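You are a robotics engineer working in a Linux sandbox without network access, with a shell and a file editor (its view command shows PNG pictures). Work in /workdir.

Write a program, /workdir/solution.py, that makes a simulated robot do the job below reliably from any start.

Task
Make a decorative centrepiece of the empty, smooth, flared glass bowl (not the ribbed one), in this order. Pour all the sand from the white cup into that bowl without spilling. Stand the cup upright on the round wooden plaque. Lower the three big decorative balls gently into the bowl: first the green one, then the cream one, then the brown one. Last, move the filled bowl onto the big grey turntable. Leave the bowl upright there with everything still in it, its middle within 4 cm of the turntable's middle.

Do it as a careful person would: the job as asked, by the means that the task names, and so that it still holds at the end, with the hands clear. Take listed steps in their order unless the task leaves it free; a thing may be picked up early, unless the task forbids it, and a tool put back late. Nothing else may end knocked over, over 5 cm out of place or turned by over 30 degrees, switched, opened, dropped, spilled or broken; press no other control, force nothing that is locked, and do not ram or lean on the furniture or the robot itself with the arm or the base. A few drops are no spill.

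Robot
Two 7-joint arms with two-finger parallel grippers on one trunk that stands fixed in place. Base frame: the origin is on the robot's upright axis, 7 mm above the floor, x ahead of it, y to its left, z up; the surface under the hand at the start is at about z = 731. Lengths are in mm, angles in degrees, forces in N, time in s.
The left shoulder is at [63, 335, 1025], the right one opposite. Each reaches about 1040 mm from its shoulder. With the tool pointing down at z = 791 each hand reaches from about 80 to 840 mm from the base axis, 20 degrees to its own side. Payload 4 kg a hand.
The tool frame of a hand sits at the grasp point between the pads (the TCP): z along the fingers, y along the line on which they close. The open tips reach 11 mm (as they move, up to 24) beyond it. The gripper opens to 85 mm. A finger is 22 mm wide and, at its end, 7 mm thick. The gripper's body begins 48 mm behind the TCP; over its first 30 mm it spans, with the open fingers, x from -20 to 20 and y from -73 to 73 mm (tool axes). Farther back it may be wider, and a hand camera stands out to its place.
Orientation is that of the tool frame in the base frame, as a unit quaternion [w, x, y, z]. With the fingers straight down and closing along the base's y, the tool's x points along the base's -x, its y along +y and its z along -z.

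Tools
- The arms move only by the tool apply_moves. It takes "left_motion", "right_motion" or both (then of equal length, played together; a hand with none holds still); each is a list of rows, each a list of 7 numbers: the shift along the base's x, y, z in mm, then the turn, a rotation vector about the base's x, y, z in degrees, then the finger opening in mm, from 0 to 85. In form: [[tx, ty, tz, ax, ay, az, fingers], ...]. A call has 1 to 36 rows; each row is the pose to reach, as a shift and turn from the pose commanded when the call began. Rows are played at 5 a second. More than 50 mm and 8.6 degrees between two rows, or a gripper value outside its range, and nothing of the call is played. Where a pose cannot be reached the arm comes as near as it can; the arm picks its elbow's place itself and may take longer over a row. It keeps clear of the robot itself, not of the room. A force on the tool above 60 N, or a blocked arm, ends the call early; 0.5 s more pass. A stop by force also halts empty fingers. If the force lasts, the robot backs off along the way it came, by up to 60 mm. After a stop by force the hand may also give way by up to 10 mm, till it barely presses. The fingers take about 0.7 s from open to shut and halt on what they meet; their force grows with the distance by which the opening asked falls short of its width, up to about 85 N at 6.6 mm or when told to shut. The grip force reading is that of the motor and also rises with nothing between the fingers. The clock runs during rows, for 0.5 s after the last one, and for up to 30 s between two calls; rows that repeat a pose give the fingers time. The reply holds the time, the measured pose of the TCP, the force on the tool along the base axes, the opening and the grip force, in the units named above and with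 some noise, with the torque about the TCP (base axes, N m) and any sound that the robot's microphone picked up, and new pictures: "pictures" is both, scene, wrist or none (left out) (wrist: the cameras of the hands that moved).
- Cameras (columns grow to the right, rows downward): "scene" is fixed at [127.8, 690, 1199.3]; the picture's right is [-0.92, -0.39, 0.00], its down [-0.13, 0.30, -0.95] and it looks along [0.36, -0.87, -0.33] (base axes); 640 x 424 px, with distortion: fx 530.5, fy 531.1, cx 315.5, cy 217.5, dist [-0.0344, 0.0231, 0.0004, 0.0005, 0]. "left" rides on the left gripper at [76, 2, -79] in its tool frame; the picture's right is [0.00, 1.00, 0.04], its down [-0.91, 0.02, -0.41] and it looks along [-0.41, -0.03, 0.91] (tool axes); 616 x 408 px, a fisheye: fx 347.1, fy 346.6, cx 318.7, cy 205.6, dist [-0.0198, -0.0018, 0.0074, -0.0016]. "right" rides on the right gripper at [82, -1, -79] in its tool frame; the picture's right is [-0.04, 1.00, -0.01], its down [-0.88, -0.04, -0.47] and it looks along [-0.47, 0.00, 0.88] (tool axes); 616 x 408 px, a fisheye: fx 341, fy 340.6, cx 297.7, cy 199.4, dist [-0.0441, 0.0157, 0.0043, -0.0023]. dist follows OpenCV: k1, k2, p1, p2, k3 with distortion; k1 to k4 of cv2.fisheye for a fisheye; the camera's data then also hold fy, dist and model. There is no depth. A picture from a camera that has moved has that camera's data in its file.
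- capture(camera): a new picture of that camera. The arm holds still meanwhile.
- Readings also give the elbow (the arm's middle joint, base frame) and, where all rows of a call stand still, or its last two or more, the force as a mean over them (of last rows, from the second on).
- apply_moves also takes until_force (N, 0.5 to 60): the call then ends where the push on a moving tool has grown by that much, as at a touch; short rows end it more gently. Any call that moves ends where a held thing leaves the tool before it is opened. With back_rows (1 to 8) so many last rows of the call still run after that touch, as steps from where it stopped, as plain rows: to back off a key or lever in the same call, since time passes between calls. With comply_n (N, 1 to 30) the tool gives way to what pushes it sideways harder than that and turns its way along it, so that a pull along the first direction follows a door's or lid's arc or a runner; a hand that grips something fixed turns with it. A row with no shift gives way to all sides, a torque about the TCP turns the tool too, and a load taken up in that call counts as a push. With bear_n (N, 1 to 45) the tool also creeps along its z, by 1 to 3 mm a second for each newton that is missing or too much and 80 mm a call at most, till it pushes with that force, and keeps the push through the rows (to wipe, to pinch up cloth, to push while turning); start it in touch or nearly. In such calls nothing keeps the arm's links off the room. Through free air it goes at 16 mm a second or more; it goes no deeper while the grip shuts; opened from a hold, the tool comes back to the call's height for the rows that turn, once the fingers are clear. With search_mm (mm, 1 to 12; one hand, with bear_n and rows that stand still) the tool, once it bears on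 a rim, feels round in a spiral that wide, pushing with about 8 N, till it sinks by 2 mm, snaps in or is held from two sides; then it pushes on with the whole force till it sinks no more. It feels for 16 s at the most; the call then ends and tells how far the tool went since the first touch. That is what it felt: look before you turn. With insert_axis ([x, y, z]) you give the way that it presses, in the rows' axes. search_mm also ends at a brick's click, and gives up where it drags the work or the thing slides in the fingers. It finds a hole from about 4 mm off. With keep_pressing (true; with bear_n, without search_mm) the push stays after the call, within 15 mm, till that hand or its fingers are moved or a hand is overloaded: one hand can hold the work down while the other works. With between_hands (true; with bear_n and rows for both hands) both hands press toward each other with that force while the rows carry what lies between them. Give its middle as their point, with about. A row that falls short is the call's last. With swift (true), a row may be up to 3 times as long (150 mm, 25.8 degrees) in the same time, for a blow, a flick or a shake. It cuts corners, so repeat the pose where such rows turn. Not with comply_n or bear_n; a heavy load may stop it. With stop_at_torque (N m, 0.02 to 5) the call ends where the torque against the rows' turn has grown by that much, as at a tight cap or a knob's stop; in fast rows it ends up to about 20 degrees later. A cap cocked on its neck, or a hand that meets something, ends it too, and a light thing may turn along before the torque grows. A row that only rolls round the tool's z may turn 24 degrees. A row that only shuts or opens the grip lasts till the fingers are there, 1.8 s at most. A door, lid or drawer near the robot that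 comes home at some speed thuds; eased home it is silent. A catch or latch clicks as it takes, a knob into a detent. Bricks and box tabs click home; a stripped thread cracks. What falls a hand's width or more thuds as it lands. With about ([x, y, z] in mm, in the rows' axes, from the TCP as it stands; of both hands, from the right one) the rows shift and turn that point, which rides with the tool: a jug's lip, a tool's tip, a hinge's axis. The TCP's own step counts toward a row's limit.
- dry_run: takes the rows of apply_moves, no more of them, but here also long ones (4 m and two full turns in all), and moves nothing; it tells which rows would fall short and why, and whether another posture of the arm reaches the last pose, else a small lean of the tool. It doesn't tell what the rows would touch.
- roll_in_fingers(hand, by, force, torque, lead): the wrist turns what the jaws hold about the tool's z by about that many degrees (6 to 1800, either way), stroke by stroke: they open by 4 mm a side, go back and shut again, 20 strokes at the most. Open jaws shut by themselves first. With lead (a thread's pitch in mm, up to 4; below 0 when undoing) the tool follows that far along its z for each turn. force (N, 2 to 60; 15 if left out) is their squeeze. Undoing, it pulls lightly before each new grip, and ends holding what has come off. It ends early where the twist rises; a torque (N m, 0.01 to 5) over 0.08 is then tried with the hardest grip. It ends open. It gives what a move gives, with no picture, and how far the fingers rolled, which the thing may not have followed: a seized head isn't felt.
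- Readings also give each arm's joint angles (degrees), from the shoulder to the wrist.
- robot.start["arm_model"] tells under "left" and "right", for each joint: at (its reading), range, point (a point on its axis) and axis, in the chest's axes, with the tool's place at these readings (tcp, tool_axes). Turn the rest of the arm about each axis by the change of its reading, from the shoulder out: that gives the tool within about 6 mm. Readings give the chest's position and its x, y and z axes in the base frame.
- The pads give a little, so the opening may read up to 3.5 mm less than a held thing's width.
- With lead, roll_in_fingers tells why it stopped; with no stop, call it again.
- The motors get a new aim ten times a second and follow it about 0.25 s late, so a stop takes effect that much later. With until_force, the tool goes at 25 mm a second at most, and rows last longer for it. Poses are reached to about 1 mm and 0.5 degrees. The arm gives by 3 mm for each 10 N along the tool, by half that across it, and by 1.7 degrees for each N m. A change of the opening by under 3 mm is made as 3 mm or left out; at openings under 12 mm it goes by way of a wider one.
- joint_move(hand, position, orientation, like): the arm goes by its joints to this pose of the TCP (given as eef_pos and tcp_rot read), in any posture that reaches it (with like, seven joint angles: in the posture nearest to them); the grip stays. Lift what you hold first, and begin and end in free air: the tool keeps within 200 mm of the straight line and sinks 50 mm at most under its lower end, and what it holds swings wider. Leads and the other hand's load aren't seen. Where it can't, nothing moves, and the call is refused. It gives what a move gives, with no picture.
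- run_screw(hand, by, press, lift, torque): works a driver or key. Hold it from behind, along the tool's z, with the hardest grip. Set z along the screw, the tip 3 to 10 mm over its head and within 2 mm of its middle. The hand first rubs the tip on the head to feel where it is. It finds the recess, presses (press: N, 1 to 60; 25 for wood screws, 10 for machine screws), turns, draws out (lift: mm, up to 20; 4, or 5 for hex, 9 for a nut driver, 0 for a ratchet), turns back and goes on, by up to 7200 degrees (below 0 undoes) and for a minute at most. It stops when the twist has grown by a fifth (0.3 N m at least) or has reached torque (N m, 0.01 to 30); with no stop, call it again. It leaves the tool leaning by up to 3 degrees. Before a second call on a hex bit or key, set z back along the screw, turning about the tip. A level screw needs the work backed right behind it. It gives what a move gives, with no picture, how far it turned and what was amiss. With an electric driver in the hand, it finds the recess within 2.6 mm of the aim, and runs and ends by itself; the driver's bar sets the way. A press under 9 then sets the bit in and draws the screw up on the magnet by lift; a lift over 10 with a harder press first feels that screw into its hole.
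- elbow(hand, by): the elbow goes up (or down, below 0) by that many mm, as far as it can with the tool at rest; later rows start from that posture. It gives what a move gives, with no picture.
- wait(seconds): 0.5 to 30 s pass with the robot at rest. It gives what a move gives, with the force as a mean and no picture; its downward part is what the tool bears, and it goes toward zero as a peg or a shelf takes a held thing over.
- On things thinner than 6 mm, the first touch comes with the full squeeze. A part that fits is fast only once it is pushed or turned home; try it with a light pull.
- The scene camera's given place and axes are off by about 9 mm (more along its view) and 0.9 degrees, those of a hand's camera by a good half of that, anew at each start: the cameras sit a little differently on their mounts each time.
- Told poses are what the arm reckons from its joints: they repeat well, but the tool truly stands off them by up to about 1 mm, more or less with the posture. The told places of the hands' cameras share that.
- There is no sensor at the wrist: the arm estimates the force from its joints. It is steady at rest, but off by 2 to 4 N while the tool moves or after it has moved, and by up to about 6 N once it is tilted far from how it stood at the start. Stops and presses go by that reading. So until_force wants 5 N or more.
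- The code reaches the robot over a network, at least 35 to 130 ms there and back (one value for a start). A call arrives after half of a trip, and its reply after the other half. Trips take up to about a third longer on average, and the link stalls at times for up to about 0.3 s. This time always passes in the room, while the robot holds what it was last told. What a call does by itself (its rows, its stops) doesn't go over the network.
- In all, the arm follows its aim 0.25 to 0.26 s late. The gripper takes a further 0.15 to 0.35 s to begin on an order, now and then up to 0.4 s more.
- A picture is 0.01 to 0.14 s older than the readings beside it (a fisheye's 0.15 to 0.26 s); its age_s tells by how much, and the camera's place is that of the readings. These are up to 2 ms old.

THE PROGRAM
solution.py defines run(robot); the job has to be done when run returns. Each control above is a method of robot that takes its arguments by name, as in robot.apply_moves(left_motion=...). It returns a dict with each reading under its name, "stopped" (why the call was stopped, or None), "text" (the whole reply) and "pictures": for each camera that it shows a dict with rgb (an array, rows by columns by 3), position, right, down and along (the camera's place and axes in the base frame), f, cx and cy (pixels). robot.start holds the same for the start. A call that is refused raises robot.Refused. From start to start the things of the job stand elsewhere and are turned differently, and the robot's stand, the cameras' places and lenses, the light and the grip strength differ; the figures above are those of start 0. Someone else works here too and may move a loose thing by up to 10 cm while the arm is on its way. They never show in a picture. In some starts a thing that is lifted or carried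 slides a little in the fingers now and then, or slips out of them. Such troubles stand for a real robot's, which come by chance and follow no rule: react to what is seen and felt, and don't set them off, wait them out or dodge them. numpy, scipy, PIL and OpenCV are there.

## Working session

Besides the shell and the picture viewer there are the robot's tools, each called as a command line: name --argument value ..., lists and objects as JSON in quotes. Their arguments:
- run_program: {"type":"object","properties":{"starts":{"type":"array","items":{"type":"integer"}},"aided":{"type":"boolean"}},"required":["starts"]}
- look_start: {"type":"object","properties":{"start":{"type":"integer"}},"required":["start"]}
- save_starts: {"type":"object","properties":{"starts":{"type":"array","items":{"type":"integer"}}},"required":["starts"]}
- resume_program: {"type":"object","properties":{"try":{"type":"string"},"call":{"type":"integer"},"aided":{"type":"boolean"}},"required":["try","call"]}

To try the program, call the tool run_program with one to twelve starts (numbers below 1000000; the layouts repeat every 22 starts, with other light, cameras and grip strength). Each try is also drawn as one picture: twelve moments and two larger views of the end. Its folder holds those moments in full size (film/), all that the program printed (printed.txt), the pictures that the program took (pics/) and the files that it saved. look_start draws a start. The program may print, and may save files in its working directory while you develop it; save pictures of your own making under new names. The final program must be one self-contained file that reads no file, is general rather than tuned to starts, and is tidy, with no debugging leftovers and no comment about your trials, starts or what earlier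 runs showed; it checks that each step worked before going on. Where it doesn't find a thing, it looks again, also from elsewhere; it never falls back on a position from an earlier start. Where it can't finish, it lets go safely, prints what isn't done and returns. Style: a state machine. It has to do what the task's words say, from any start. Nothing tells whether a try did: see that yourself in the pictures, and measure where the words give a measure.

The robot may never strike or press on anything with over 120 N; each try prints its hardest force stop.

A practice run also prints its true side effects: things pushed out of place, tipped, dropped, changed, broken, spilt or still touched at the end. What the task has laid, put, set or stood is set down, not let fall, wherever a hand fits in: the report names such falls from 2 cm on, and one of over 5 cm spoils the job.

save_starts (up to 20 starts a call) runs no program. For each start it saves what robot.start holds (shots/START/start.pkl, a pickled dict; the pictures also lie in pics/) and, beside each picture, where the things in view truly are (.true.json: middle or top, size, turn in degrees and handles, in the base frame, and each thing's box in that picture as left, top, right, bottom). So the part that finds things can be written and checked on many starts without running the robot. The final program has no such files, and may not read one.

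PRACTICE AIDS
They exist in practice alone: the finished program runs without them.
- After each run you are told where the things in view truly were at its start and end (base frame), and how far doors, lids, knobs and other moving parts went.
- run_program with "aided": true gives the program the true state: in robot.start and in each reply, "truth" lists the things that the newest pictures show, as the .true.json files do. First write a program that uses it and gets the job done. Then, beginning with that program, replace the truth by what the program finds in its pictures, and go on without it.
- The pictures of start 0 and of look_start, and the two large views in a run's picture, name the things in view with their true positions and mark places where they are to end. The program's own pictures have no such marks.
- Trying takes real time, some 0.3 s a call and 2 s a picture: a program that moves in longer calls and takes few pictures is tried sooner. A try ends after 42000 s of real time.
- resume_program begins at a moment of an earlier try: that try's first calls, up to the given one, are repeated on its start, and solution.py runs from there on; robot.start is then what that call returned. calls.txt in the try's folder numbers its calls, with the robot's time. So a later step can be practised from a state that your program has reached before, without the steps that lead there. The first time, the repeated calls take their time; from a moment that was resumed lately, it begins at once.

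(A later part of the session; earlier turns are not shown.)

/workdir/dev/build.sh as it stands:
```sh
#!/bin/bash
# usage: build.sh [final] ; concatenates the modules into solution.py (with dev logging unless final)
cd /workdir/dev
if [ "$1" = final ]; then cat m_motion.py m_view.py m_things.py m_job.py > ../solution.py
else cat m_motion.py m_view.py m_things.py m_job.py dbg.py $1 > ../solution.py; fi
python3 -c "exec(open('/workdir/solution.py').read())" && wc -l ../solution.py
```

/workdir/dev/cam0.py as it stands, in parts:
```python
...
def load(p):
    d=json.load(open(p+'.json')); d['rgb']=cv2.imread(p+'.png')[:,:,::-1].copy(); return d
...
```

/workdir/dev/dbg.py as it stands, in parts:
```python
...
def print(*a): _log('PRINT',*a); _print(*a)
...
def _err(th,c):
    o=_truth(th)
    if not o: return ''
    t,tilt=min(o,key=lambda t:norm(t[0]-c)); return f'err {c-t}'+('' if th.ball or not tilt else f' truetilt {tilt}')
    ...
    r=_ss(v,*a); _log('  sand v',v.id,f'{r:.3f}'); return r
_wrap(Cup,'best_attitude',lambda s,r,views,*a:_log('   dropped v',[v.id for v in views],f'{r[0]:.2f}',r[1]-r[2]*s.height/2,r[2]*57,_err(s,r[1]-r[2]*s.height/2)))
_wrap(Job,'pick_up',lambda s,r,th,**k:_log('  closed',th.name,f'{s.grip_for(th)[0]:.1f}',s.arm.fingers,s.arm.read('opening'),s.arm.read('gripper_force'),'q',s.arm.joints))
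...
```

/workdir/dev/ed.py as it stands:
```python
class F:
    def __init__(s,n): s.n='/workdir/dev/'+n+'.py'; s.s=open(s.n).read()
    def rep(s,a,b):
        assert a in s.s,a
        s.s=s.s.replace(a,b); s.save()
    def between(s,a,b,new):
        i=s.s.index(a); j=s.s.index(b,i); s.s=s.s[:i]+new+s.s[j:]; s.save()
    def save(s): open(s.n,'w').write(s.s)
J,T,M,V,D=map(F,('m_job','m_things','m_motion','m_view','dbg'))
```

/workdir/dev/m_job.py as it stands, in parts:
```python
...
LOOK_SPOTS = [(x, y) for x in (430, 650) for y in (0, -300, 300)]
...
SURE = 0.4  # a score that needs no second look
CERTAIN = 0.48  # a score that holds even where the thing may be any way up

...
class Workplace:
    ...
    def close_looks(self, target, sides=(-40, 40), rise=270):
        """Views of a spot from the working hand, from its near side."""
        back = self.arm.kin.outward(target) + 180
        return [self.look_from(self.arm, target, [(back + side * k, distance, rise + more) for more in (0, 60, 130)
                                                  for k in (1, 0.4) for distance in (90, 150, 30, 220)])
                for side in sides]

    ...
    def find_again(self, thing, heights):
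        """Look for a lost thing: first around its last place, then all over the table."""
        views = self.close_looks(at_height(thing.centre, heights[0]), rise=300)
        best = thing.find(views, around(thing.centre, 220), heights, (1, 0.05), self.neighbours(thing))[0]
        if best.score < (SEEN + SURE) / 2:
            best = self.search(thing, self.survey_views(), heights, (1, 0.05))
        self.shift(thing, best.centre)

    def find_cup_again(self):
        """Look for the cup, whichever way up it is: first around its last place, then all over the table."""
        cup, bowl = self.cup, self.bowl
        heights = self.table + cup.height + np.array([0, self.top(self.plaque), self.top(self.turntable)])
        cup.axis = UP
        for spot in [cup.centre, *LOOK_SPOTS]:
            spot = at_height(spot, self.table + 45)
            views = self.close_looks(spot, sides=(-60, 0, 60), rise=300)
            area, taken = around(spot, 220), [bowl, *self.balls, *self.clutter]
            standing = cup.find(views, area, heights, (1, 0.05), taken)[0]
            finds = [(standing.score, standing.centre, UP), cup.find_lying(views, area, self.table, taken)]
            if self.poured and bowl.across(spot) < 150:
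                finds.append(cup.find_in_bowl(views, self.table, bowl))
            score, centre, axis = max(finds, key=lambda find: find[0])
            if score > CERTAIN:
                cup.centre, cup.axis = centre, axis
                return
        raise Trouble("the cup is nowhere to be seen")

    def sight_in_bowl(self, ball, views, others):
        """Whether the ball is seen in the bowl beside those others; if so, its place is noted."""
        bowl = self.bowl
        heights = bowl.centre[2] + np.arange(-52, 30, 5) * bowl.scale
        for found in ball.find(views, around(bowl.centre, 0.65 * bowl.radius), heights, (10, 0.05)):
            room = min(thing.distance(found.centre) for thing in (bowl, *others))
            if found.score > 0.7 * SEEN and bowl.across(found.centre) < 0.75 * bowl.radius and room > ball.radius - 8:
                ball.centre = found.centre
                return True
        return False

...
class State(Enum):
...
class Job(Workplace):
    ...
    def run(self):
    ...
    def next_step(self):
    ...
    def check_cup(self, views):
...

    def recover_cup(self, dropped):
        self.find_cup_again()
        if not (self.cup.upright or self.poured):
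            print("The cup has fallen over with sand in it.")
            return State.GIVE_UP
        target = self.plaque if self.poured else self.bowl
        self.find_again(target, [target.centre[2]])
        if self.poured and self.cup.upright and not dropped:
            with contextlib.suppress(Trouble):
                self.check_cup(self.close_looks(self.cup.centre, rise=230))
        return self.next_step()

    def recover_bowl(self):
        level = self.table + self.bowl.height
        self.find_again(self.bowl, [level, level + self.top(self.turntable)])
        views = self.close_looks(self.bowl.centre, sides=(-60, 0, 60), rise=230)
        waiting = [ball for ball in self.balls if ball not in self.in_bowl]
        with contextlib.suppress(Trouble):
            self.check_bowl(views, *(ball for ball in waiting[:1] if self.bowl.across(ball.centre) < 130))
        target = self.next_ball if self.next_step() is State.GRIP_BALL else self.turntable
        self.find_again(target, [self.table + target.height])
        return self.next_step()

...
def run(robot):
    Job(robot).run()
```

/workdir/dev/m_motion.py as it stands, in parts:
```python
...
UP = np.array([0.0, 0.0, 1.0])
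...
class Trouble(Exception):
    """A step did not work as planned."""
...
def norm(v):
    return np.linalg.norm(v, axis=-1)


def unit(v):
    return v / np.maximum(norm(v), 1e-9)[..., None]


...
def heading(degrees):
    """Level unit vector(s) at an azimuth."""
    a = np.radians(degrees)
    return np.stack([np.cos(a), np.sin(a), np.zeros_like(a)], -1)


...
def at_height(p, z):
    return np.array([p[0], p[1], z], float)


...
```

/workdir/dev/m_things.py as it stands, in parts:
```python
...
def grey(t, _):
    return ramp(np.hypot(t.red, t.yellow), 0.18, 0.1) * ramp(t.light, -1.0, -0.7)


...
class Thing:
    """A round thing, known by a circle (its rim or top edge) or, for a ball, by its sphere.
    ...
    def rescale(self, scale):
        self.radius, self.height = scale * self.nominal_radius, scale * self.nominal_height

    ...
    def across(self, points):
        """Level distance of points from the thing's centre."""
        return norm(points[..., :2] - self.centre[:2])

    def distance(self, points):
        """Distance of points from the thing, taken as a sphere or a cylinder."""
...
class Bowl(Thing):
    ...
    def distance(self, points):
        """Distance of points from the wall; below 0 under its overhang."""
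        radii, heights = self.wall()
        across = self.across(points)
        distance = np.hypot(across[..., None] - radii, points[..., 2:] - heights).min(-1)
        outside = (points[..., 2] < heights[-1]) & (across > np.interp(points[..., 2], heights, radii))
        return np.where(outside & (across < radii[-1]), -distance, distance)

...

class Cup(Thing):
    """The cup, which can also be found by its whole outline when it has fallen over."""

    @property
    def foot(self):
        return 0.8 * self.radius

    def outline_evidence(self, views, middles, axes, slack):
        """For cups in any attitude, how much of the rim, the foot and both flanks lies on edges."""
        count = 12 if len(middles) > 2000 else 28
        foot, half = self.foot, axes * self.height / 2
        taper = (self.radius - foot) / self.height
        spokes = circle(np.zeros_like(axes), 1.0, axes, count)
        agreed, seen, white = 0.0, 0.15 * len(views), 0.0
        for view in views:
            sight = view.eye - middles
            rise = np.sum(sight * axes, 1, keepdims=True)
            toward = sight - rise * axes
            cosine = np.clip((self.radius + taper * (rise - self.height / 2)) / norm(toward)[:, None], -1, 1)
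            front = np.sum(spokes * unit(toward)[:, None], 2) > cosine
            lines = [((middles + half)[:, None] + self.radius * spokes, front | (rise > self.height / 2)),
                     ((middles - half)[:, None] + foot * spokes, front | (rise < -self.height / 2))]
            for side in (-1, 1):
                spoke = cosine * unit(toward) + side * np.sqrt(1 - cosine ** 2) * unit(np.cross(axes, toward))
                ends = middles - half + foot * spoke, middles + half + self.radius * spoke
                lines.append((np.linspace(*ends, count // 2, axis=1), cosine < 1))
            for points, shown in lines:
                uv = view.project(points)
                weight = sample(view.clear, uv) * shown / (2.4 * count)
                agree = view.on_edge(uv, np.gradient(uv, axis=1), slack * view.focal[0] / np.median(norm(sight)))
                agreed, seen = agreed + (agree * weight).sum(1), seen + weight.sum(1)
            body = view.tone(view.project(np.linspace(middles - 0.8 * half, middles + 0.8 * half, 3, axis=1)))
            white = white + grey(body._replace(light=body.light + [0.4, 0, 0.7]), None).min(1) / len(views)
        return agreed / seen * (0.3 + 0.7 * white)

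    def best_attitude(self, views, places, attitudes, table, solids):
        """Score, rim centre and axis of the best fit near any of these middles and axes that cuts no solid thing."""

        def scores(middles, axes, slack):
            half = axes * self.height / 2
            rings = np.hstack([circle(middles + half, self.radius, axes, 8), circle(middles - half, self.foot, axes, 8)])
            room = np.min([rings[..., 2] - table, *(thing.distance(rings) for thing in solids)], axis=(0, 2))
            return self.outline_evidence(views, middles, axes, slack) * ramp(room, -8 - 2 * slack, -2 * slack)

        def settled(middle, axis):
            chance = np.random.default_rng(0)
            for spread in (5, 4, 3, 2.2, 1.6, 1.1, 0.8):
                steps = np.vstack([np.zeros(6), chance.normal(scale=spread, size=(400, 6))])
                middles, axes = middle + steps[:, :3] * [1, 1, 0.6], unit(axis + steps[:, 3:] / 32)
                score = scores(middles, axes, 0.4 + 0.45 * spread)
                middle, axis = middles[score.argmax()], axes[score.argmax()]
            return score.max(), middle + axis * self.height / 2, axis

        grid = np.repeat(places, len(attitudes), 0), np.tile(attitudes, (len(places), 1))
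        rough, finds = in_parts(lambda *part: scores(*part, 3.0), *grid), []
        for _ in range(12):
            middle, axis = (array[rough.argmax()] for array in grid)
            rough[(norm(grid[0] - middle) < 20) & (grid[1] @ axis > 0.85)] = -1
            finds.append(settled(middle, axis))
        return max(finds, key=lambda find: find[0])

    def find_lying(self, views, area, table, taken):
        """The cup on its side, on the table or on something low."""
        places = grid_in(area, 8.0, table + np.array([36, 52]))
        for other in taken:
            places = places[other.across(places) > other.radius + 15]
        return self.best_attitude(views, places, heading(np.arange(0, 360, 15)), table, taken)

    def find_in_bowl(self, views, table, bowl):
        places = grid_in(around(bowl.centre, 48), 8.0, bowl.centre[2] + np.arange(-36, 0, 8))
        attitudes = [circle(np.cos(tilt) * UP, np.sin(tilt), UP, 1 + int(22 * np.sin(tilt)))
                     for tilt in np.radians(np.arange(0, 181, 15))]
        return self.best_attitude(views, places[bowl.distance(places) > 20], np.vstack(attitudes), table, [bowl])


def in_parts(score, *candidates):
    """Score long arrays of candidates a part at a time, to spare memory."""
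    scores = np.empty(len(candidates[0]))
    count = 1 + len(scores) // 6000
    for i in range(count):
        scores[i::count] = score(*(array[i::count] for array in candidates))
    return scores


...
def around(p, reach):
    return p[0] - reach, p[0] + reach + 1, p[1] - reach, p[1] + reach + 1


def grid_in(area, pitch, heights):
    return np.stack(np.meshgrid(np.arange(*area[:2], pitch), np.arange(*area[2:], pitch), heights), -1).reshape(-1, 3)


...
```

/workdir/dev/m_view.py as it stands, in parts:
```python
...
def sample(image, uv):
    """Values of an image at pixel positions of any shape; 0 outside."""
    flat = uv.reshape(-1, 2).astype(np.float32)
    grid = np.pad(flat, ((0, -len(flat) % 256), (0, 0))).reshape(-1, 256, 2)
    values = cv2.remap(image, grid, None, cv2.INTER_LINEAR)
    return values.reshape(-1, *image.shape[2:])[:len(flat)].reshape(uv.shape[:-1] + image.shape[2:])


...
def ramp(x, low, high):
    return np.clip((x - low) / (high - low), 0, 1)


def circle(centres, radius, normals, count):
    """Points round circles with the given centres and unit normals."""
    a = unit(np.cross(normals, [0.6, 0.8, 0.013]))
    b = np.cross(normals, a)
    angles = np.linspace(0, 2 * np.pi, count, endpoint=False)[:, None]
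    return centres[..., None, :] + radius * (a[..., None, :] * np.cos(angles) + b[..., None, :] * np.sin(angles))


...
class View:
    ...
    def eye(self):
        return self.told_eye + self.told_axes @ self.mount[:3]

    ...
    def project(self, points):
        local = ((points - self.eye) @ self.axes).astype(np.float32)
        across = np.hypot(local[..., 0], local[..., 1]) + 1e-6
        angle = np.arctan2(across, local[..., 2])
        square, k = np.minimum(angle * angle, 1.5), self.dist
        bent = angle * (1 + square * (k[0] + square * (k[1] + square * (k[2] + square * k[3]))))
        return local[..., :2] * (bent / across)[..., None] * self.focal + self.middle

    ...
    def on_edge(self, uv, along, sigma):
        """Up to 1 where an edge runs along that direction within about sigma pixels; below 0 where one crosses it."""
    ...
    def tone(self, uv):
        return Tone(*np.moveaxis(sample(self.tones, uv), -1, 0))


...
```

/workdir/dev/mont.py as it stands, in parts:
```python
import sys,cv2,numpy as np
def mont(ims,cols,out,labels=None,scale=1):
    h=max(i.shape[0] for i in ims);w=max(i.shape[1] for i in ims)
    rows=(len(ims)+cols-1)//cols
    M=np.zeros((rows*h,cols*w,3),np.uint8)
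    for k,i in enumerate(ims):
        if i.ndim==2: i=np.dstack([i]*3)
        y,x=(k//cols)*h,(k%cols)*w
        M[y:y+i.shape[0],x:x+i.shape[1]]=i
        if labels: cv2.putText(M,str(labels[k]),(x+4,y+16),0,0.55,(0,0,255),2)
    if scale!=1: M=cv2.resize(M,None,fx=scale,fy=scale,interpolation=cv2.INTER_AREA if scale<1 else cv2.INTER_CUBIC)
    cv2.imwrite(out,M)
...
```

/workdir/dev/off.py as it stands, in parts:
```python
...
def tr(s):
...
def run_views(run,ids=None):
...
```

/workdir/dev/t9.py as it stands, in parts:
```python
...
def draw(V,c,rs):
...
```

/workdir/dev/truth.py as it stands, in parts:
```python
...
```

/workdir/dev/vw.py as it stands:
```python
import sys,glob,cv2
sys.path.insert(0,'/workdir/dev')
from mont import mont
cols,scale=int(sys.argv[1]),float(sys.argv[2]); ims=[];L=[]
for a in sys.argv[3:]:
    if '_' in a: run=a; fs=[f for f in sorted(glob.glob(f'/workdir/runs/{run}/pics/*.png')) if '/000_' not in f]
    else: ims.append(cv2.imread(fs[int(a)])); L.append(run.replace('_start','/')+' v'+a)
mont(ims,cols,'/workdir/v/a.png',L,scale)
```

View /workdir/v/a.png

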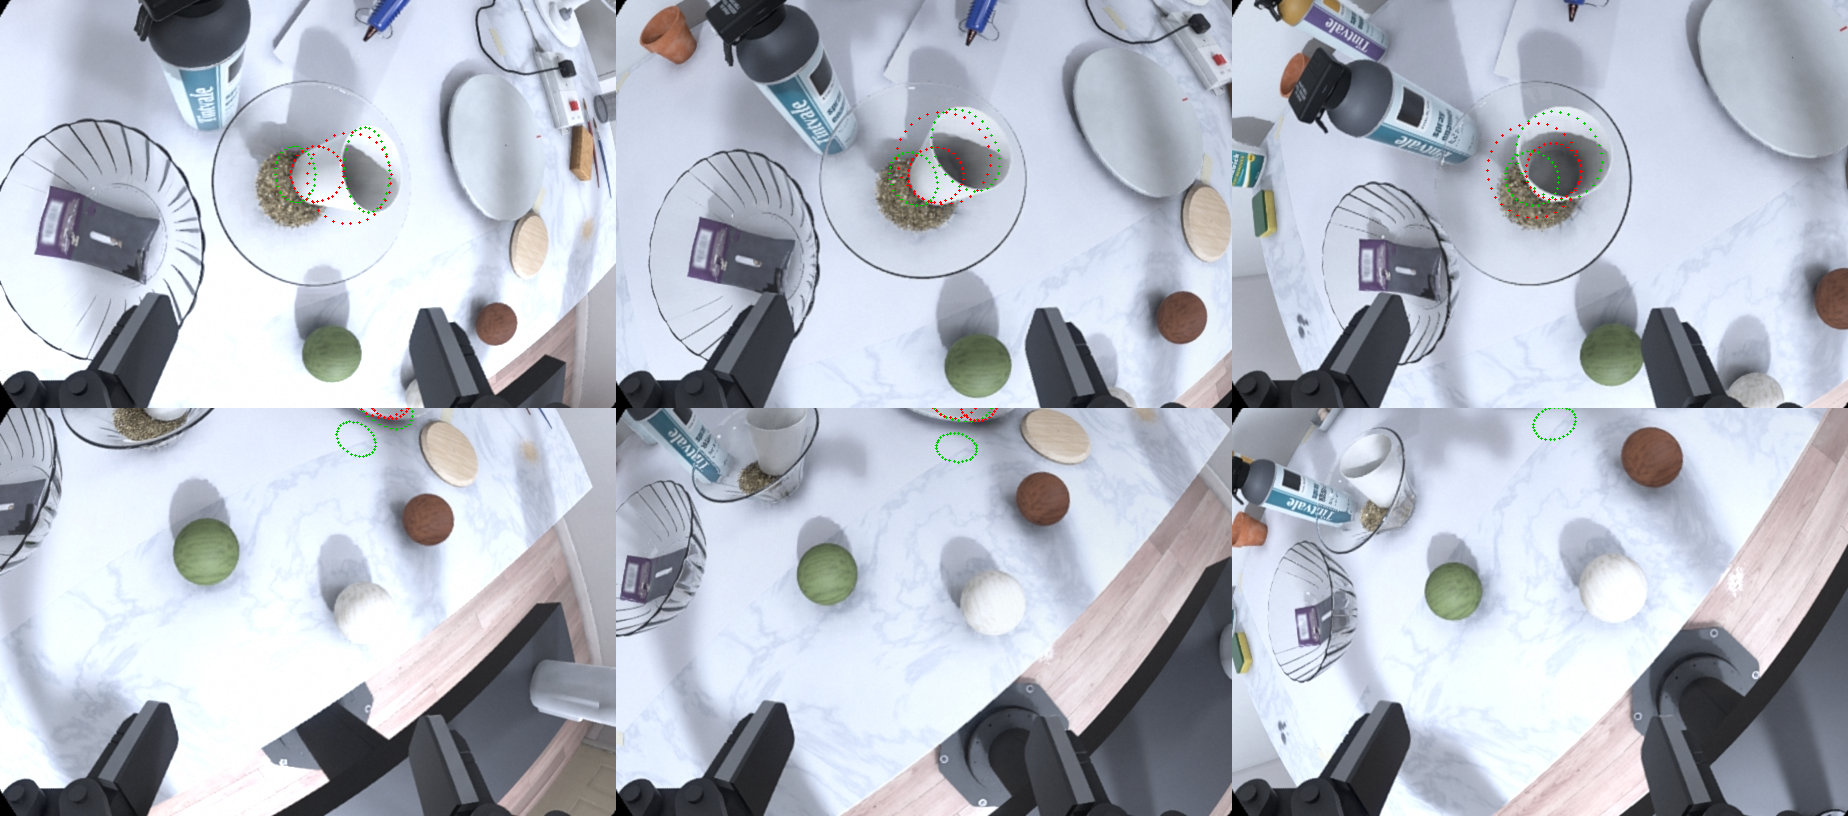

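```bash
cd /workdir/dev && python3 - <<'E'
from ed import *
T.between("class Cup(Thing):","def in_parts(",'''class Cup(Thing):
    """The cup, which can also be found by its whole outline when it has fallen."""

    @property
    def foot(self):
        return 0.8 * self.radius

    def outline_evidence(self, views, middles, axes, slack):
        """For empty cups in any attitude, how much of the rim, the foot and both flanks lies on edges."""
        count = 12 if slack > 2 else 24
        half, taper = axes * self.height / 2, (self.radius - self.foot) / self.height
        spokes = circle(np.zeros_like(axes), 1.0, axes, count)
        agreed, expected, white = 0.0, 0.0, 0.0
        for view in views:
            sight = view.eye - middles
            rise = np.sum(sight * axes, 1, keepdims=True)
            toward = sight - rise * axes
            cosine = np.clip((self.radius + taper * (rise - self.height / 2)) / norm(toward)[:, None], -1, 1)
            front = np.sum(spokes * unit(toward)[:, None], 2) > cosine
            lines = [((middles + half)[:, None] + self.radius * spokes, front | (rise > self.height / 2)),
                     ((middles - half)[:, None] + self.foot * spokes, front | (rise < -self.height / 2))]
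            for side in (-1, 1):
                spoke = cosine * unit(toward) + side * np.sqrt(1 - cosine ** 2) * unit(np.cross(axes, toward))
                ends = middles - half + self.foot * spoke, middles + half + self.radius * spoke
                lines.append((np.linspace(*ends, count // 2, axis=1), np.repeat(cosine < 1, count // 2, 1)))
            for points, shown in lines:
                uv = view.project(points)
                along = np.gradient(uv, axis=1)
                length = norm(along) * shown
                agree = view.on_edge(uv, along, slack * view.focal[0] / np.median(norm(sight)))
                agreed, expected = agreed + (agree * length * sample(view.clear, uv)).sum(1), expected + length.sum(1)
            body = view.tone(view.project(np.linspace(middles - 0.8 * half, middles + 0.8 * half, 3, axis=1)))
            white = white + grey(body._replace(light=body.light + [0.4, 0.4, 0.7]), None).min(1) / len(views)
        return agreed / expected * (0.3 + 0.7 * white)

    def best_attitude(self, views, middles, axes, table, solids):
        """Score, middle and axis of the best fit near these candidates that cuts into no solid thing.

        Ever fewer candidates are kept, and each is improved by ever smaller random steps.
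        """

        def scores(middles, axes, slack):
            half = axes * self.height / 2
            rings = np.hstack([circle(middles + half, self.radius, axes, 8), circle(middles - half, self.foot, axes, 8)])
            room = np.min([rings[..., 2] - table, *(thing.distance(rings) for thing in solids)], axis=(0, 2))
            return self.outline_evidence(views, middles, axes, slack) * ramp(room, -10 - 2 * slack, -2 - 2 * slack)

        chance = np.random.default_rng(0)
        score = in_parts(lambda *part: scores(*part, 2.5), middles, axes)
        for kept, spread in ((400, 3.5), (150, 2.5), (60, 2.0), (30, 1.4), (15, 1.0), (8, 0.7)):
            best = np.argsort(-score)[:kept]
            steps = np.vstack([np.zeros((1, len(best), 6)), chance.normal(scale=spread, size=(50, len(best), 6))])
            middles, axes = middles[best] + steps[..., :3], unit(axes[best] + steps[..., 3:] / 40)
            score = in_parts(lambda *part: scores(*part, 0.6 + 0.2 * spread), middles.reshape(-1, 3), axes.reshape(-1, 3))
            pick = score.reshape(steps.shape[:2]).argmax(0), np.arange(len(best))
            score, middles, axes = score.reshape(steps.shape[:2])[pick], middles[pick], axes[pick]
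        return score.max(), middles[score.argmax()], axes[score.argmax()]

    def find_fallen(self, views, area, table, bowl, solids):
        """Score, middle and axis of the cup: upright or on its side on something low, or any way up in the bowl."""
        any_way = [circle(np.cos(tilt) * UP, np.sin(tilt), UP, 1 + int(22 * np.sin(tilt)))
                   for tilt in np.radians(np.arange(0, 136, 15))]
        cases = ((table + self.height / 2 + np.array([0, 12, 26]), [UP], False),
                 (table + self.radius + np.array([0, 12, 24]), heading(np.arange(0, 360, 15)), False),
                 (bowl.centre[2] + np.arange(-36, 0, 8), np.vstack(any_way), True))
        middles, axes = [], []
        for heights, attitudes, in_bowl in cases:
            places = grid_in(area, 8.0, heights)
            free = np.min([thing.distance(places) for thing in solids], axis=0) > 20
            places = places[free & ((bowl.across(places) < 0.6 * bowl.radius) == in_bowl)]
            middles.append(np.repeat(places, len(attitudes), 0))
            axes.append(np.tile(attitudes, (len(places), 1)))
        return self.best_attitude(views, np.vstack(middles), np.vstack(axes), table, solids)


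''')
E
cat > t8.py <<'E'
from off import *
from t9 import draw
def case(run,ids):
    s=int(run.split('start')[1]); V=list(run_views(run,ids).values()); T=tr(s); sc=T['green ball'][3]/33
    d=pickle.load(open(f'/workdir/runs/{run}/views.pkl','rb')); n=d['views'][ids[-1]][5]; tt={}
    for r in d['replies']:
        if r['n']<=n:
            for t in r.get('truth') or []: tt[t['name']]=t
    z0=tt['round wooden plaque']['foot_top_z'][0]+1; dz=np.array([0,0,z0-T['z0']])
    c=Cup('c',35.7,83,sand_or_grey); c.rescale(sc); c.radius=T['cup'][3]*0.965; c.height=T['cup'][2]-T['z0']+1.5
    taken=[]
    for k in ('bowl','green ball','cream ball','brown ball'):
        t=(Bowl if k=='bowl' else Thing)(k,T[k][3]/sc,T[k][2]-T['z0'],ball='ball' in k); t.radius=T[k][3]; t.centre=T[k][:3]+dz; taken.append(t)
    rb=Thing('r',104*sc,85*sc); rb.centre=T['bowl'][:3]+[0,206*sc,-5]+dz; taken.append(rb)
    v=V[len(V)//2]; d=v.axes@unit(np.array([0,-.08,1])); mid=v.eye+d*(z0+45-v.eye[2])/d[2]
    area=around(mid,180); t=time.time()
    r=c.find_fallen(V,area,z0,taken[0],taken); tc=tt.get('sand cup',{})
    print(run,ids,'mid',mid[:2].round(),f'{r[0]:.2f}',r[1].round(),f'tilt {np.degrees(np.arccos(r[2][2])):.0f}','true',tc.get('centre'),tc.get('tilt'),f'{time.time()-t:.0f}s')
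    return draw(V,c,[(0,r[1]+r[2]*c.height/2,r[2])])
ims=sum([case(*a) for a in eval(sys.argv[1])],[])
mont(ims,3,'/workdir/v/a.png',['']*len(ims),0.8)
E
python3 t8.py "[('017_start3',(0,1,2)),('018_start3',(0,1,2)),('018_start3',(14,15,16)),('019_start16',(18,19,20)),('021_start16',(0,1,2)),('021_start16',(3,4,5)),('021_start16',(13,14,15)),('021_start16',(23,24,25)),('021_start16',(36,37,38)),('017_start3',(56,57))]"
```

```text
017_start3 (0, 1, 2) mid [ 414. -272.] 0.77 [ 607. -276.  844.] tilt 82 true [610.0, -277.0, 842.0] 83 6s
018_start3 (0, 1, 2) mid [ 413. -272.] 0.84 [ 566. -217.  841.] tilt 83 true [568.0, -217.0, 842.0] 84 6s
018_start3 (14, 15, 16) mid [ 388. -303.] 0.81 [ 445. -353.  853.] tilt 86 true [446.0, -352.0, 854.0] 84 6s
019_start16 (18, 19, 20) mid [706.  38.] 0.88 [698.  20. 810.] tilt 22 true [699.0, 21.0, 809.0] 24 7s
021_start16 (0, 1, 2) mid [703.  40.] 0.84 [697.  22. 812.] tilt 19 true [699.0, 22.0, 811.0] 20 7s
021_start16 (3, 4, 5) mid [432.  -8.] 0.36 [346. 172. 777.] tilt 79 true [699.0, 22.0, 811.0] 20 5s
021_start16 (13, 14, 15) mid [479. -96.] 0.51 [666.  16. 843.] tilt 36 true [699.0, 22.0, 811.0] 20 5s
021_start16 (23, 24, 25) mid [ 521. -271.] 0.37 [ 609. -250.  776.] tilt 85 true [699.0, 22.0, 811.0] 20 5s
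021_start16 (36, 37, 38) mid [ 729. -176.] 0.42 [813. -48. 775.] tilt 85 true [699.0, 22.0, 810.0] 20 5s
017_start3 (56, 57) mid [ 429. -314.] 0.93 [ 429. -294.  868.] tilt 1 true [430.0, -292.0, 865.0] 0 4s
```

```bash
cd /workdir/dev && python3 - <<'E'
from ed import *
J.between("    def find_cup_again(self):","    def sight_in_bowl(",'''    def find_empty_cup(self):
        """Look for the cup, whichever way up it is: first around its last place, then all over the table."""
        cup, solids = self.cup, [self.bowl, *self.balls, *self.clutter]
        for spot in [cup.centre, *LOOK_SPOTS]:
            spot = at_height(spot, self.table + 45)
            for reach, rise in ((200, 300), (40, 240)):
                views = self.close_looks(spot, sides=(-70, 0, 70), rise=rise)
                score, spot, axis = cup.find_fallen(views, around(spot, reach), self.table, self.bowl, solids)
                if score > CERTAIN:
                    cup.centre, cup.axis = spot + axis * cup.height / 2, UP if axis[2] > 0.995 else axis
                    return
                if score < SURE:
                    break
        raise Trouble("the cup is nowhere to be seen")

''')
J.rep("CERTAIN = 0.48","CERTAIN = 0.65")
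J.between("    def recover_cup(self, dropped):","    def recover_bowl(",'''    def recover_cup(self, dropped):
        if not self.poured:
            for thing in (self.cup, self.bowl):
                self.find_again(thing, [self.table + thing.height])
            return State.GRIP_CUP
        self.find_empty_cup()
        self.find_again(self.plaque, [self.plaque.centre[2]])
        if self.cup.upright and not dropped:
            with contextlib.suppress(Trouble):
                self.check_cup(self.close_looks(self.cup.centre, rise=230))
        return self.next_step()

''')
D.rep("r[1]-r[2]*s.height/2,r[2]*57,_err(s,r[1]-r[2]*s.height/2)","r[1],r[2]*57,f'tilt {np.degrees(np.arccos(r[2][2])):.0f}',[(t['centre'],t['tilt']) for t in _J[0].link.readings.get('truth') or [] if t['name']=='sand cup']")
E
./build.sh hook.py
```

```text
1942 ../solution.py
```

resume_program --try "019_start16" --call 64 --aided true

```text
start 16: the program ran to its end; ended at 729 s after 314 calls; force stops 0; side effects: turntable was pushed out of place; picture: runs/022_start16/film.png
truly, at the start (base frame, mm): sand cup middle [463.0, 268.0, 785.0], turned -7.0 degrees; flared bowl middle [697.0, 50.0, 789.0], turned -90.0 degrees; round wooden plaque middle [508.0, -320.0, 749.0], turned 59.0 degrees; decorative ball middle [511.0, 67.0, 776.0], turned 67.0 degrees; decorative ball middle [379.0, -47.0, 776.0], turned 159.0 degrees; decorative ball middle [433.0, -182.0, 776.0], turned 72.0 degrees; turntable top [687.0, -272.0, 770.0], turned -90.0 degrees; black can trigger middle [798.0, 152.0, 938.0], turned to -0.0 degrees (shut 0.0, open 17.0); ribbed bowl middle [694.0, 256.0, 786.0], turned -90.0 degrees
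truly, at the end (base frame, mm): sand cup middle [508.0, -321.0, 797.0], turned 69.0 degrees; flared bowl middle [751.0, -377.0, 815.0], turned -87.0 degrees; round wooden plaque middle [508.0, -320.0, 749.0], turned 59.0 degrees; decorative ball middle [758.0, -395.0, 818.0], turned 101.0 degrees; decorative ball middle [739.0, -342.0, 853.0], turned 110.0 degrees; decorative ball middle [714.0, -406.0, 866.0], turned -49.0 degrees; turntable top [746.0, -375.0, 770.0], turned -82.0 degrees
truly, parts that move: black can trigger turns from 0 (shut) to 17 (open) degrees: -0 at the start, -0 to -0 on the way, -0 at the end; wire stand turns from 0 (shut) to 60 (open) degrees: -0 at the start, -0 to -0 on the way, -0 at the end; glue gun trigger turns from 0 (shut) to 18 (open) degrees: -0 at the start, -0 to -0 on the way, -0 at the end; loaded glue stick slides from 0 (shut) to 97 (open) mm: 29.1 at the start, 29.1 to 29.1 on the way, 29.1 at the end; gold can trigger turns from 0 (shut) to 17 (open) degrees: -0 at the start, -0 to -0 on the way, -0 at the end; turntable plate turns from 0 (shut) to 360 (open) degrees: 0 at the start, -13.4 to 0 on the way, -12.7 at the end; outlet switch turns from -14 (shut) to 14 (open) degrees: 14 at the start, 14 to 14 on the way, 14 at the end; desk fan speed dial turns from 0 (shut) to 120 (open) degrees: 0 at the start, 0 to 0 on the way, 0 at the end
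INSPECT: the bowl stands 42 mm off the turntable's middle
The centrepiece is done; the bowl stands 5 mm from the turntable's middle.
```

```bash
cd /workdir/dev && grep -n "STATE\|!\|TRUE\|PRINT\|dropped\|lowered" /workdir/runs/022_start16/log.txt | cut -c1-200 | head -70
```

```text
1:[0 169s] STATE recover
2:[2 172s] TRUE moved sand cup apply_moves [701.  22. 811.] by 99 tcp [694.  40. 930.]
3:[13 192s]    dropped v [0, 1, 2] 0.84 [701.   21.1 813.6] [ -3.1 -17.7  54.1] tilt 18 [([701.0, 22.0, 811.0], 21)]
5:[19 209s] STATE grip_cup
24:[34 238s] STATE stand_cup
38:[49 256s]   lowered [ 0.5  0.  -2. ] F [-1.   2.1  2.9] q [55.2 55.2  0.1 78.6 -1.1  2.9 -1.3] rel bowl [-187.4 -370.9   94.8]
43:[57 268s] STATE grip_ball
55:[70 288s] STATE lower_ball
59:[74 298s] TRUE slid green ball apply_moves [-0.3 -0.5 -3. ] tilt 10 op 65.6 27.7
66:[84 309s]   lowered [-0.3 -0.3  1.8] F [ 1.1 -0.3  2.7] q [ 27.3  58.6   7.6  58.5  -7.8  53.3 -10.5] rel bowl [-4.6 -2.9 53.8]
71:[90 317s] STATE grip_ball
81:[105 343s] STATE lower_ball
85:[109 355s] TRUE slid cream ball apply_moves [-2.6 -0.3 -6.5] tilt 30 op 65.6 49.7
89:[114 360s] TRUE slid cream ball apply_moves [-1.2  0.2 -5.8] tilt 30 op 65.3 48.8
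102:[132 381s]   lowered [-0.6 -0.1  0.2] F [ 0.7 -0.1 -0.3] q [ 15.8  55.7 -14.8  59.1  14.9  56.9  65.9] rel bowl [-1.1 36.9 87.8]
103:[133 383s] TRUE slid cream ball apply_moves [-11.3  -0.4  16.2] tilt 23 op 74.2 0.1
110:[138 388s] STATE grip_ball
120:[152 415s] STATE lower_ball
132:[166 434s]   lowered [ 0.4 -0.5 -0.8] F [-0.8  1.2  0. ] q [ 27.1  50.9   6.   73.  -10.   26.6  -8. ] rel bowl [ 42.3 -23.8 100.6]
141:[172 442s] STATE grip_bowl
156:[189 474s] STATE set_bowl
158:[191 482s] TRUE slid flared bowl apply_moves [-28.9   8.3   6.6] tilt 16 op 3.5 82.8
159:[191 482s] TRUE moved turntable apply_moves [ 740. -375.  770.] by 116 tcp [ 607. -275.  874.]
163:[197 500s] TRUE slid flared bowl apply_moves [-27.7 -11.1 -17.5] tilt 31 op 2.9 81.6
164:[197 500s] TRUE moved decorative ball apply_moves [ 769. -362.  852.] by 66 tcp [ 647. -352.  871.]
165:[197 500s] TRUE moved turntable apply_moves [ 746. -376.  770.] by 6 tcp [ 647. -352.  871.]
169:[203 520s] TRUE moved decorative ball apply_moves [ 799. -483.  851.] by 66 tcp [ 680. -455.  873.]
173:[209 533s] TRUE moved decorative ball apply_moves [ 787. -381.  852.] by 26 tcp [ 666. -368.  872.]
179:[218 548s] TRUE slid flared bowl apply_moves [0.8 8.  5.7] tilt 29 op 3.5 82.1
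180:[218 548s] TRUE moved decorative ball apply_moves [ 776. -372.  852.] by 12 tcp [ 656. -366.  884.]
184:[223 552s] TRUE slid flared bowl apply_moves [1.  3.9 1.6] tilt 25 op 3.5 82.0
191:[234 566s] TRUE slid flared bowl apply_moves [  3.2 -11.1  -3.1] tilt 19 op 2.9 82.2
192:[234 566s]   lowered [-0.8  0.4 -5.6] F [0.4 0.8 2.8] q [-12.2  34.8  -5.2 119.5   4.7 -19.2 -76.9] rel bowl [  48.8 -424.2  114.9]
193:[235 568s] TRUE slid flared bowl apply_moves [-6.9 11.   6.9] tilt 0 op 12.2 1.1
194:[238 581s] STATE inspect
205:[245 594s] PRINT INSPECT: the bowl stands 42 mm off the turntable's middle
206:[245 594s] STATE recover
217:[268 632s] STATE grip_bowl
234:[284 660s] STATE set_bowl
236:[286 662s] TRUE slid flared bowl apply_moves [ 2.7 -0.7  5.3] tilt 2 op 2.9 82.1
242:[296 680s]   ! apply_moves ['touch'] [ 666.2 -369.   856.5] [ 0.5  1.4 -3.7] 2.9
243:[296 680s]   lowered [0.5 0.1 1.8] F [ 0.5  1.4 -3.7] q [ -6.2  36.2  -2.8 112.6  -4.9  -8.1 -84. ] rel bowl [ 10.2 -41.5 121.7]
244:[300 694s] STATE inspect
259:[314 728s] PRINT The centrepiece is done; the bowl stands 5 mm from the turntable's middle.
```

```bash
cd /workdir/dev && sed -n 154,193p /workdir/runs/022_start16/log.txt | cut -c1-200; cat rp.py; python3 rp.py 022_start16 'range(184,194)' 'flared bowl' right; python3 rp.py 022_start16 'range(184,194)' 'turntable' right
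```

```text
[186 467s]   sight flared bowl 0.46 moved 0.2 err [-1.2  1.4  2.1]
[189 474s]   closed flared bowl 3.0 0.0 3.2 82.0 q [ 30.7  41.6  -0.4 101.2 -16.7  -1.3 -73.1]
[189 474s] STATE set_bowl
[189 474s]   plan carry the bowl to the turntable margin 18 clear 28 qend [  2.  30.  -5. 122. -10. -11. -79.] 0.0s
[191 482s] TRUE slid flared bowl apply_moves [-28.9   8.3   6.6] tilt 16 op 3.5 82.8
[191 482s] TRUE moved turntable apply_moves [ 740. -375.  770.] by 116 tcp [ 607. -275.  874.]
[194 490s]    find turntable v [54] 0.39@0 0.32@16 0.31@27 0.31@32 [ 726.2 -352.3  768.2] r 115.2 err [-12.8  22.7  -1.8]
[194 490s]   sight turntable 0.39 moved 90.5 err [-12.8  22.7  -1.8]
[195 497s]   plan carry the bowl to the turntable margin 22 clear 54 qend [ -4.  33.  -2. 115.  -9.  -7. -81.] 0.0s
[197 500s] TRUE slid flared bowl apply_moves [-27.7 -11.1 -17.5] tilt 31 op 2.9 81.6
[197 500s] TRUE moved decorative ball apply_moves [ 769. -362.  852.] by 66 tcp [ 647. -352.  871.]
[197 500s] TRUE moved turntable apply_moves [ 746. -376.  770.] by 6 tcp [ 647. -352.  871.]
[200 509s]    find turntable v [55] 0.32@0 0.26@12 0.24@212 0.24@100 [ 758.1 -472.3  768.2] r 115.2 err [ 12.1 -97.3  -1.8]
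[200 509s]   sight turntable 0.32 moved 124.2 err [ 12.1 -97.3  -1.8]
[201 517s]   plan carry the bowl to the turntable margin 30 clear 54 qend [-12.  36.  -1. 107. -10.  -2. -80.] 0.0s
[203 520s] TRUE moved decorative ball apply_moves [ 799. -483.  851.] by 66 tcp [ 680. -455.  873.]
[206 525s]    find turntable v [56] 0.49@0 0.35@15 0.28@218 0.25@223 [ 745.3 -373.   768.2] r 115.2 err [-0.7  2.  -1.8]
[206 525s]   sight turntable 0.49 moved 100.1 err [-0.7  2.  -1.8]
[207 530s]   plan carry the bowl to the turntable margin 33 clear 54 qend [ -5.  34.  -2. 112. -11.  -5. -79.] 0.0s
[209 533s] TRUE moved decorative ball apply_moves [ 787. -381.  852.] by 26 tcp [ 666. -368.  872.]
[212 542s]    find turntable v [57] 0.25@0 0.23@112 0.20@123 0.20@140 [ 772.6 -490.1  768.2] r 115.2 err [  26.6 -115.1   -1.8]
[212 542s]   sight turntable 0.36 moved 0.8 err [-1.4  1.6 -1.8]
[217 546s]   held flared bowl v [58, 59] 0.31 d [ 6.8 -0.1 16. ] tilt 2.8 err [  0.6 -64.7 -51.9] truetilt 31 op 2.9 82.0
[217 546s]    find turntable v [58, 59] 0.36@0 0.22@12 0.22@126 0.16@150 [ 745.9 -373.7  768.2] r 115.2 err [-0.1  1.3 -1.8]
[217 546s]   sight turntable 0.37 moved 1.4 err [-0.1  1.2 -1.8]
[218 548s] TRUE slid flared bowl apply_moves [0.8 8.  5.7] tilt 29 op 3.5 82.1
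[218 548s] TRUE moved decorative ball apply_moves [ 776. -372.  852.] by 12 tcp [ 656. -366.  884.]
[222 550s]   held flared bowl v [60, 61] 0.32 d [-13.8   4.4   7.4] tilt 5.3 err [  9.4 -48.2 -53. ] truetilt 29 op 3.5 82.3
[222 550s]    find turntable v [60, 61] 0.35@0 0.19@177 0.18@105 0.13@152 [ 745.9 -373.6  768.2] r 115.2 err [-0.1  1.4 -1.8]
[222 550s]   sight turntable 0.35 moved 0.2 err [-0.1  1.4 -1.8]
[223 552s] TRUE slid flared bowl apply_moves [1.  3.9 1.6] tilt 25 op 3.5 82.0
[227 555s]   held flared bowl v [62, 63] 0.39 d [-7.1  0.7  6.9] tilt 4.2 err [ 12.3 -38.9 -46.3] truetilt 25 op 3.5 82.6
[227 555s]    find turntable v [62, 63] 0.37@0 0.22@134 0.19@150 0.19@15 [ 745.8 -374.2  768.2] r 115.2 err [-0.2  0.8 -1.8]
[227 555s]   sight turntable 0.37 moved 0.4 err [-0.5  1.2 -1.8]
[232 560s]   held flared bowl v [64, 65] 0.30 d [1.  0.3 1.3] tilt 1.5 err [ 14.1 -35.6 -37.6] truetilt 20 op 3.5 82.4
[232 560s]    find turntable v [64, 65] 0.43@0 0.21@14 0.18@19 0.18@18 [ 745.2 -373.6  768.2] r 115.2 err [-0.8  1.4 -1.8]
[232 560s]   sight turntable 0.43 moved 0.3 err [-0.7  1.4 -1.8]
[234 566s] TRUE slid flared bowl apply_moves [  3.2 -11.1  -3.1] tilt 19 op 2.9 82.2
[234 566s]   lowered [-0.8  0.4 -5.6] F [0.4 0.8 2.8] q [-12.2  34.8  -5.2 119.5   4.7 -19.2 -76.9] rel bowl [  48.8 -424.2  114.9]
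[235 568s] TRUE slid flared bowl apply_moves [-6.9 11.   6.9] tilt 0 op 12.2 1.1
import sys,pickle,numpy as np
from scipy.spatial.transform import Rotation as Ro
d=pickle.load(open(f'/workdir/runs/{sys.argv[1]}/views.pkl','rb'))['replies']; ns=eval(sys.argv[2]); what=sys.argv[3]; h=sys.argv[4] if len(sys.argv)>4 else 'left'
I=lambda v:','.join(str(round(x)) for x in v)
for r in d:
    if r['n'] in ns and r['name'] not in ('capture','wait'):
        p=np.array(r[h+'_eef_pos']); R=Ro.from_quat(np.roll(r[h+'_tcp_rot'],-1)).as_matrix()
        T=sorted([t for t in r.get('truth',[]) if t['name']==what],key=lambda t:np.linalg.norm(t['centre']-p))[:1]
        print(r['n'],r['name'][:1],round(r['clock']),I(p),'F',I(r[h+'_ft_force']),'op',r[h+'_opening'],round(r[h+'_gripper_force']),*([I(r[h+'_joint angles'])] if len(sys.argv)>5 else []),*[f"z{t['centre'][2]:.0f} rel {I(R.T@(t['centre']-p))} t{t.get('tilt')}" for t in T])
184 a 466 628,11,829 F 2,2,1 op 29.4 0 z789 rel 2,-36,81 t0
187 a 470 628,11,829 F 2,2,0 op 12.8 0 z789 rel 2,-35,81 t0
188 a 472 627,11,828 F 2,2,0 op 3.5 83 z790 rel -1,-39,80 t1
189 a 474 627,11,847 F 2,2,-7 op 3.2 82 z792 rel -1,-36,98 t2
190 a 477 628,11,875 F 1,2,-8 op 3.2 82 z822 rel -1,-36,98 t0
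191 a 482 607,-275,874 F 0,6,-2 op 3.5 83 z811 rel -30,-28,105 t16
192 j 489 608,-274,874 F 0,6,-3 op 3.5 83 z810 rel -30,-27,105 t16Traceback (most recent call last):
  File "/workdir/dev/rp.py", line 8, in <module>
    T=sorted([t for t in r.get('truth',[]) if t['name']==what],key=lambda t:np.linalg.norm(t['centre']-p))[:1]
      ~~~~~~^^^^^^^^^^^^^^^^^^^^^^^^^^^^^^^^^^^^^^^^^^^^^^^^^^^^^^^^^^^^^^^^^^^^^^^^^^^^^^^^^^^^^^^^^^^^^^
  File "/workdir/dev/rp.py", line 8, in <lambda>
    T=sorted([t for t in r.get('truth',[]) if t['name']==what],key=lambda t:np.linalg.norm(t['centre']-p))[:1]
                                                                                           ~^^^^^^^^^^
KeyError: 'centre'
```

```bash
cd /workdir/dev && cat > st1.py <<'E'
import sys,pickle,glob,numpy as np
from scipy.spatial.transform import Rotation as Ro
I=lambda v:','.join(str(round(x)) for x in v)
for f in sorted(sum([glob.glob(f'/workdir/runs/{a}_*/views.pkl') for a in sys.argv[2:]],[])):
    d=pickle.load(open(f,'rb')).get('replies',[]); out=[]
    for h in ('left','right'):
        ref=None
        for r in d:
            p=np.array(r[h+'_eef_pos']); R=Ro.from_quat(np.roll(r[h+'_tcp_rot'],-1)).as_matrix()
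            T=[t for t in r.get('truth',[]) if t['name']=='flared bowl']
            if r[h+'_opening']>6: ref=None; continue
            if not T: continue
            rel=R.T@(T[0]['centre']-p)
            if ref is None: ref=rel; out.append(f'| {h[0]} {I(rel)}')
            elif np.linalg.norm(rel-ref)>4.5: out.append(f"[{r['n']}{r['name'][0]} {I(rel-ref)} t{T[0]['tilt']}]"); ref=rel
    print(f.split('/')[3],*out)
E
python3 st1.py x 013 014 017 018 019 022; grep -h "held flared" /workdir/runs/019*/log.txt | cut -c1-130
```

```text
[214 387s]   held flared bowl v [60, 61] 0.51 d [-0.4  1.3  0.5] tilt 1.9 err [-5.2  4.1 -3.4] truetilt 3 op 3.1 85.0
[218 397s]   held flared bowl v [60, 61] 0.46 d [-1.   0.2 -1.6] tilt 1.4 err [-3.   1.  -0.1] truetilt 1 op 4.3 61.1
[223 411s]   held flared bowl v [60, 61] 0.51 d [-0.8 -0.4  3.2] tilt 0.4 err [-1.1  1.5 -1.6] truetilt 1 op 4.8 19.2
[216 385s]   held flared bowl v [60, 61] 0.51 d [-2.1 -0.3  1.2] tilt 2.3 err [-1.1  1.2 -4.7] truetilt 1 op 4.0 70.7
[218 401s]   held flared bowl v [60, 61] 0.50 d [-0.8 -0.2  1.6] tilt 1.2 err [-0.3  0.4 -2.4] truetilt 1 op 3.6 67.1
[228 431s]   held flared bowl v [63, 64] 0.59 d [ 0.7  2.3 11.7] tilt 3.6 err [ 2.3 -2.5 -4.6] truetilt 4 op 5.6 23.0
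[233 435s]   held flared bowl v [65, 66] 0.61 d [-0.2 -0.3 -0.1] tilt 0.7 err [-0.2 -1.8 -0.1] truetilt 1 op 5.6 22.4
[216 398s]   held flared bowl v [60, 61] 0.48 d [-2.3  0.8  0.5] tilt 1.0 err [-1.5  1.6 -3.6] truetilt 1 op 4.0 86.7
[217 409s]   held flared bowl v [60, 61] 0.46 d [-0.9 -1.3  1.2] tilt 1.5 err [-1.4 -0.2  0.2] truetilt 1 op 4.0 72.3
[224 405s]   held flared bowl v [62, 63] 0.51 d [-1.7  0.3  0.2] tilt 1.3 err [-2.9  0.2 -1.1] truetilt 1 op 3.6 77.0
[218 402s]   held flared bowl v [60, 61] 0.47 d [-2.3  0.8 -3.1] tilt 1.6 err [-5.4 -0.2  2.3] op 4.1 50.8
[223 406s]   held flared bowl v [62, 63] 0.44 d [ 0.1  0.2 -0.2] tilt 0.3 err [-5.7  1.4 -0.7] truetilt 2 op 4.1 50.2
[230 405s]   held flared bowl v [65, 66] 0.47 d [-6.4  0.9 10.7] tilt 2.5 err [-2.8  0.6  0.6] truetilt 1 op 4.3 51.2
[235 410s]   held flared bowl v [67, 68] 0.54 d [-1.2 -0.   2.5] tilt 0.9 err [-1.7  3.6 -3.2] truetilt 2 op 4.3 51.5Traceback (most recent call last):
  File "/workdir/dev/st1.py", line 9, in <module>
    p=np.array(r[h+'_eef_pos']); R=Ro.from_quat(np.roll(r[h+'_tcp_rot'],-1)).as_matrix()
               ~^^^^^^^^^^^^^^
KeyError: 'left_eef_pos'
```

```bash
cd /workdir/dev && sed -i "s/        for r in d:/        for r in d:\n            if h+'_eef_pos' not in r: continue/" st1.py && python3 st1.py x 013 014 017 018 019 022; python3 vw.py 3 0.9 022_start16 54 55 56 57 58 59
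```

```text
013_start10
013_start14
013_start16 | r 0,-38,81 [222a 3,-1,6 t6]
013_start18 | r -1,-41,86
013_start20 | r 0,39,77
013_start3 | r -1,-42,91
013_start5 | r -1,-41,89
013_start6 | r -1,-39,83 [218a 0,4,2 t2] [230a 1,-4,-3 t6]
013_start8
013_start9 | r -1,-39,80
014_start3
017_start3 | r -1,-43,89 [183a 1,0,5 t1]
018_start3 | r -1,-43,89 | r -1,-42,93 | r 0,-44,88
019_start1 | r 0,-41,84 [206a 4,0,4 t3]
019_start10 | r 0,-43,88
019_start13 | r 1,-41,88
019_start14 | r -1,-42,85
019_start15 | r -1,-40,79
019_start16
019_start19 | l 0,-37,79 [220a 0,5,7 t4] [235a 0,-5,-2 t4]
019_start21 | r -1,-38,74
019_start22 | r 0,-40,81
019_start25 | r 0,-43,89
019_start26 | r -1,-43,90
019_start8 | r 0,-45,93 [222a -4,4,10 t1]
022_start16 | r -1,-39,80 [189a -1,3,19 t2] [191a -29,8,7 t16] [197a -28,-11,-17 t31] [218a 1,8,6 t29] [234a 4,-7,-2 t19] | r 0,-38,79 [286a 3,-1,5 t2]
```

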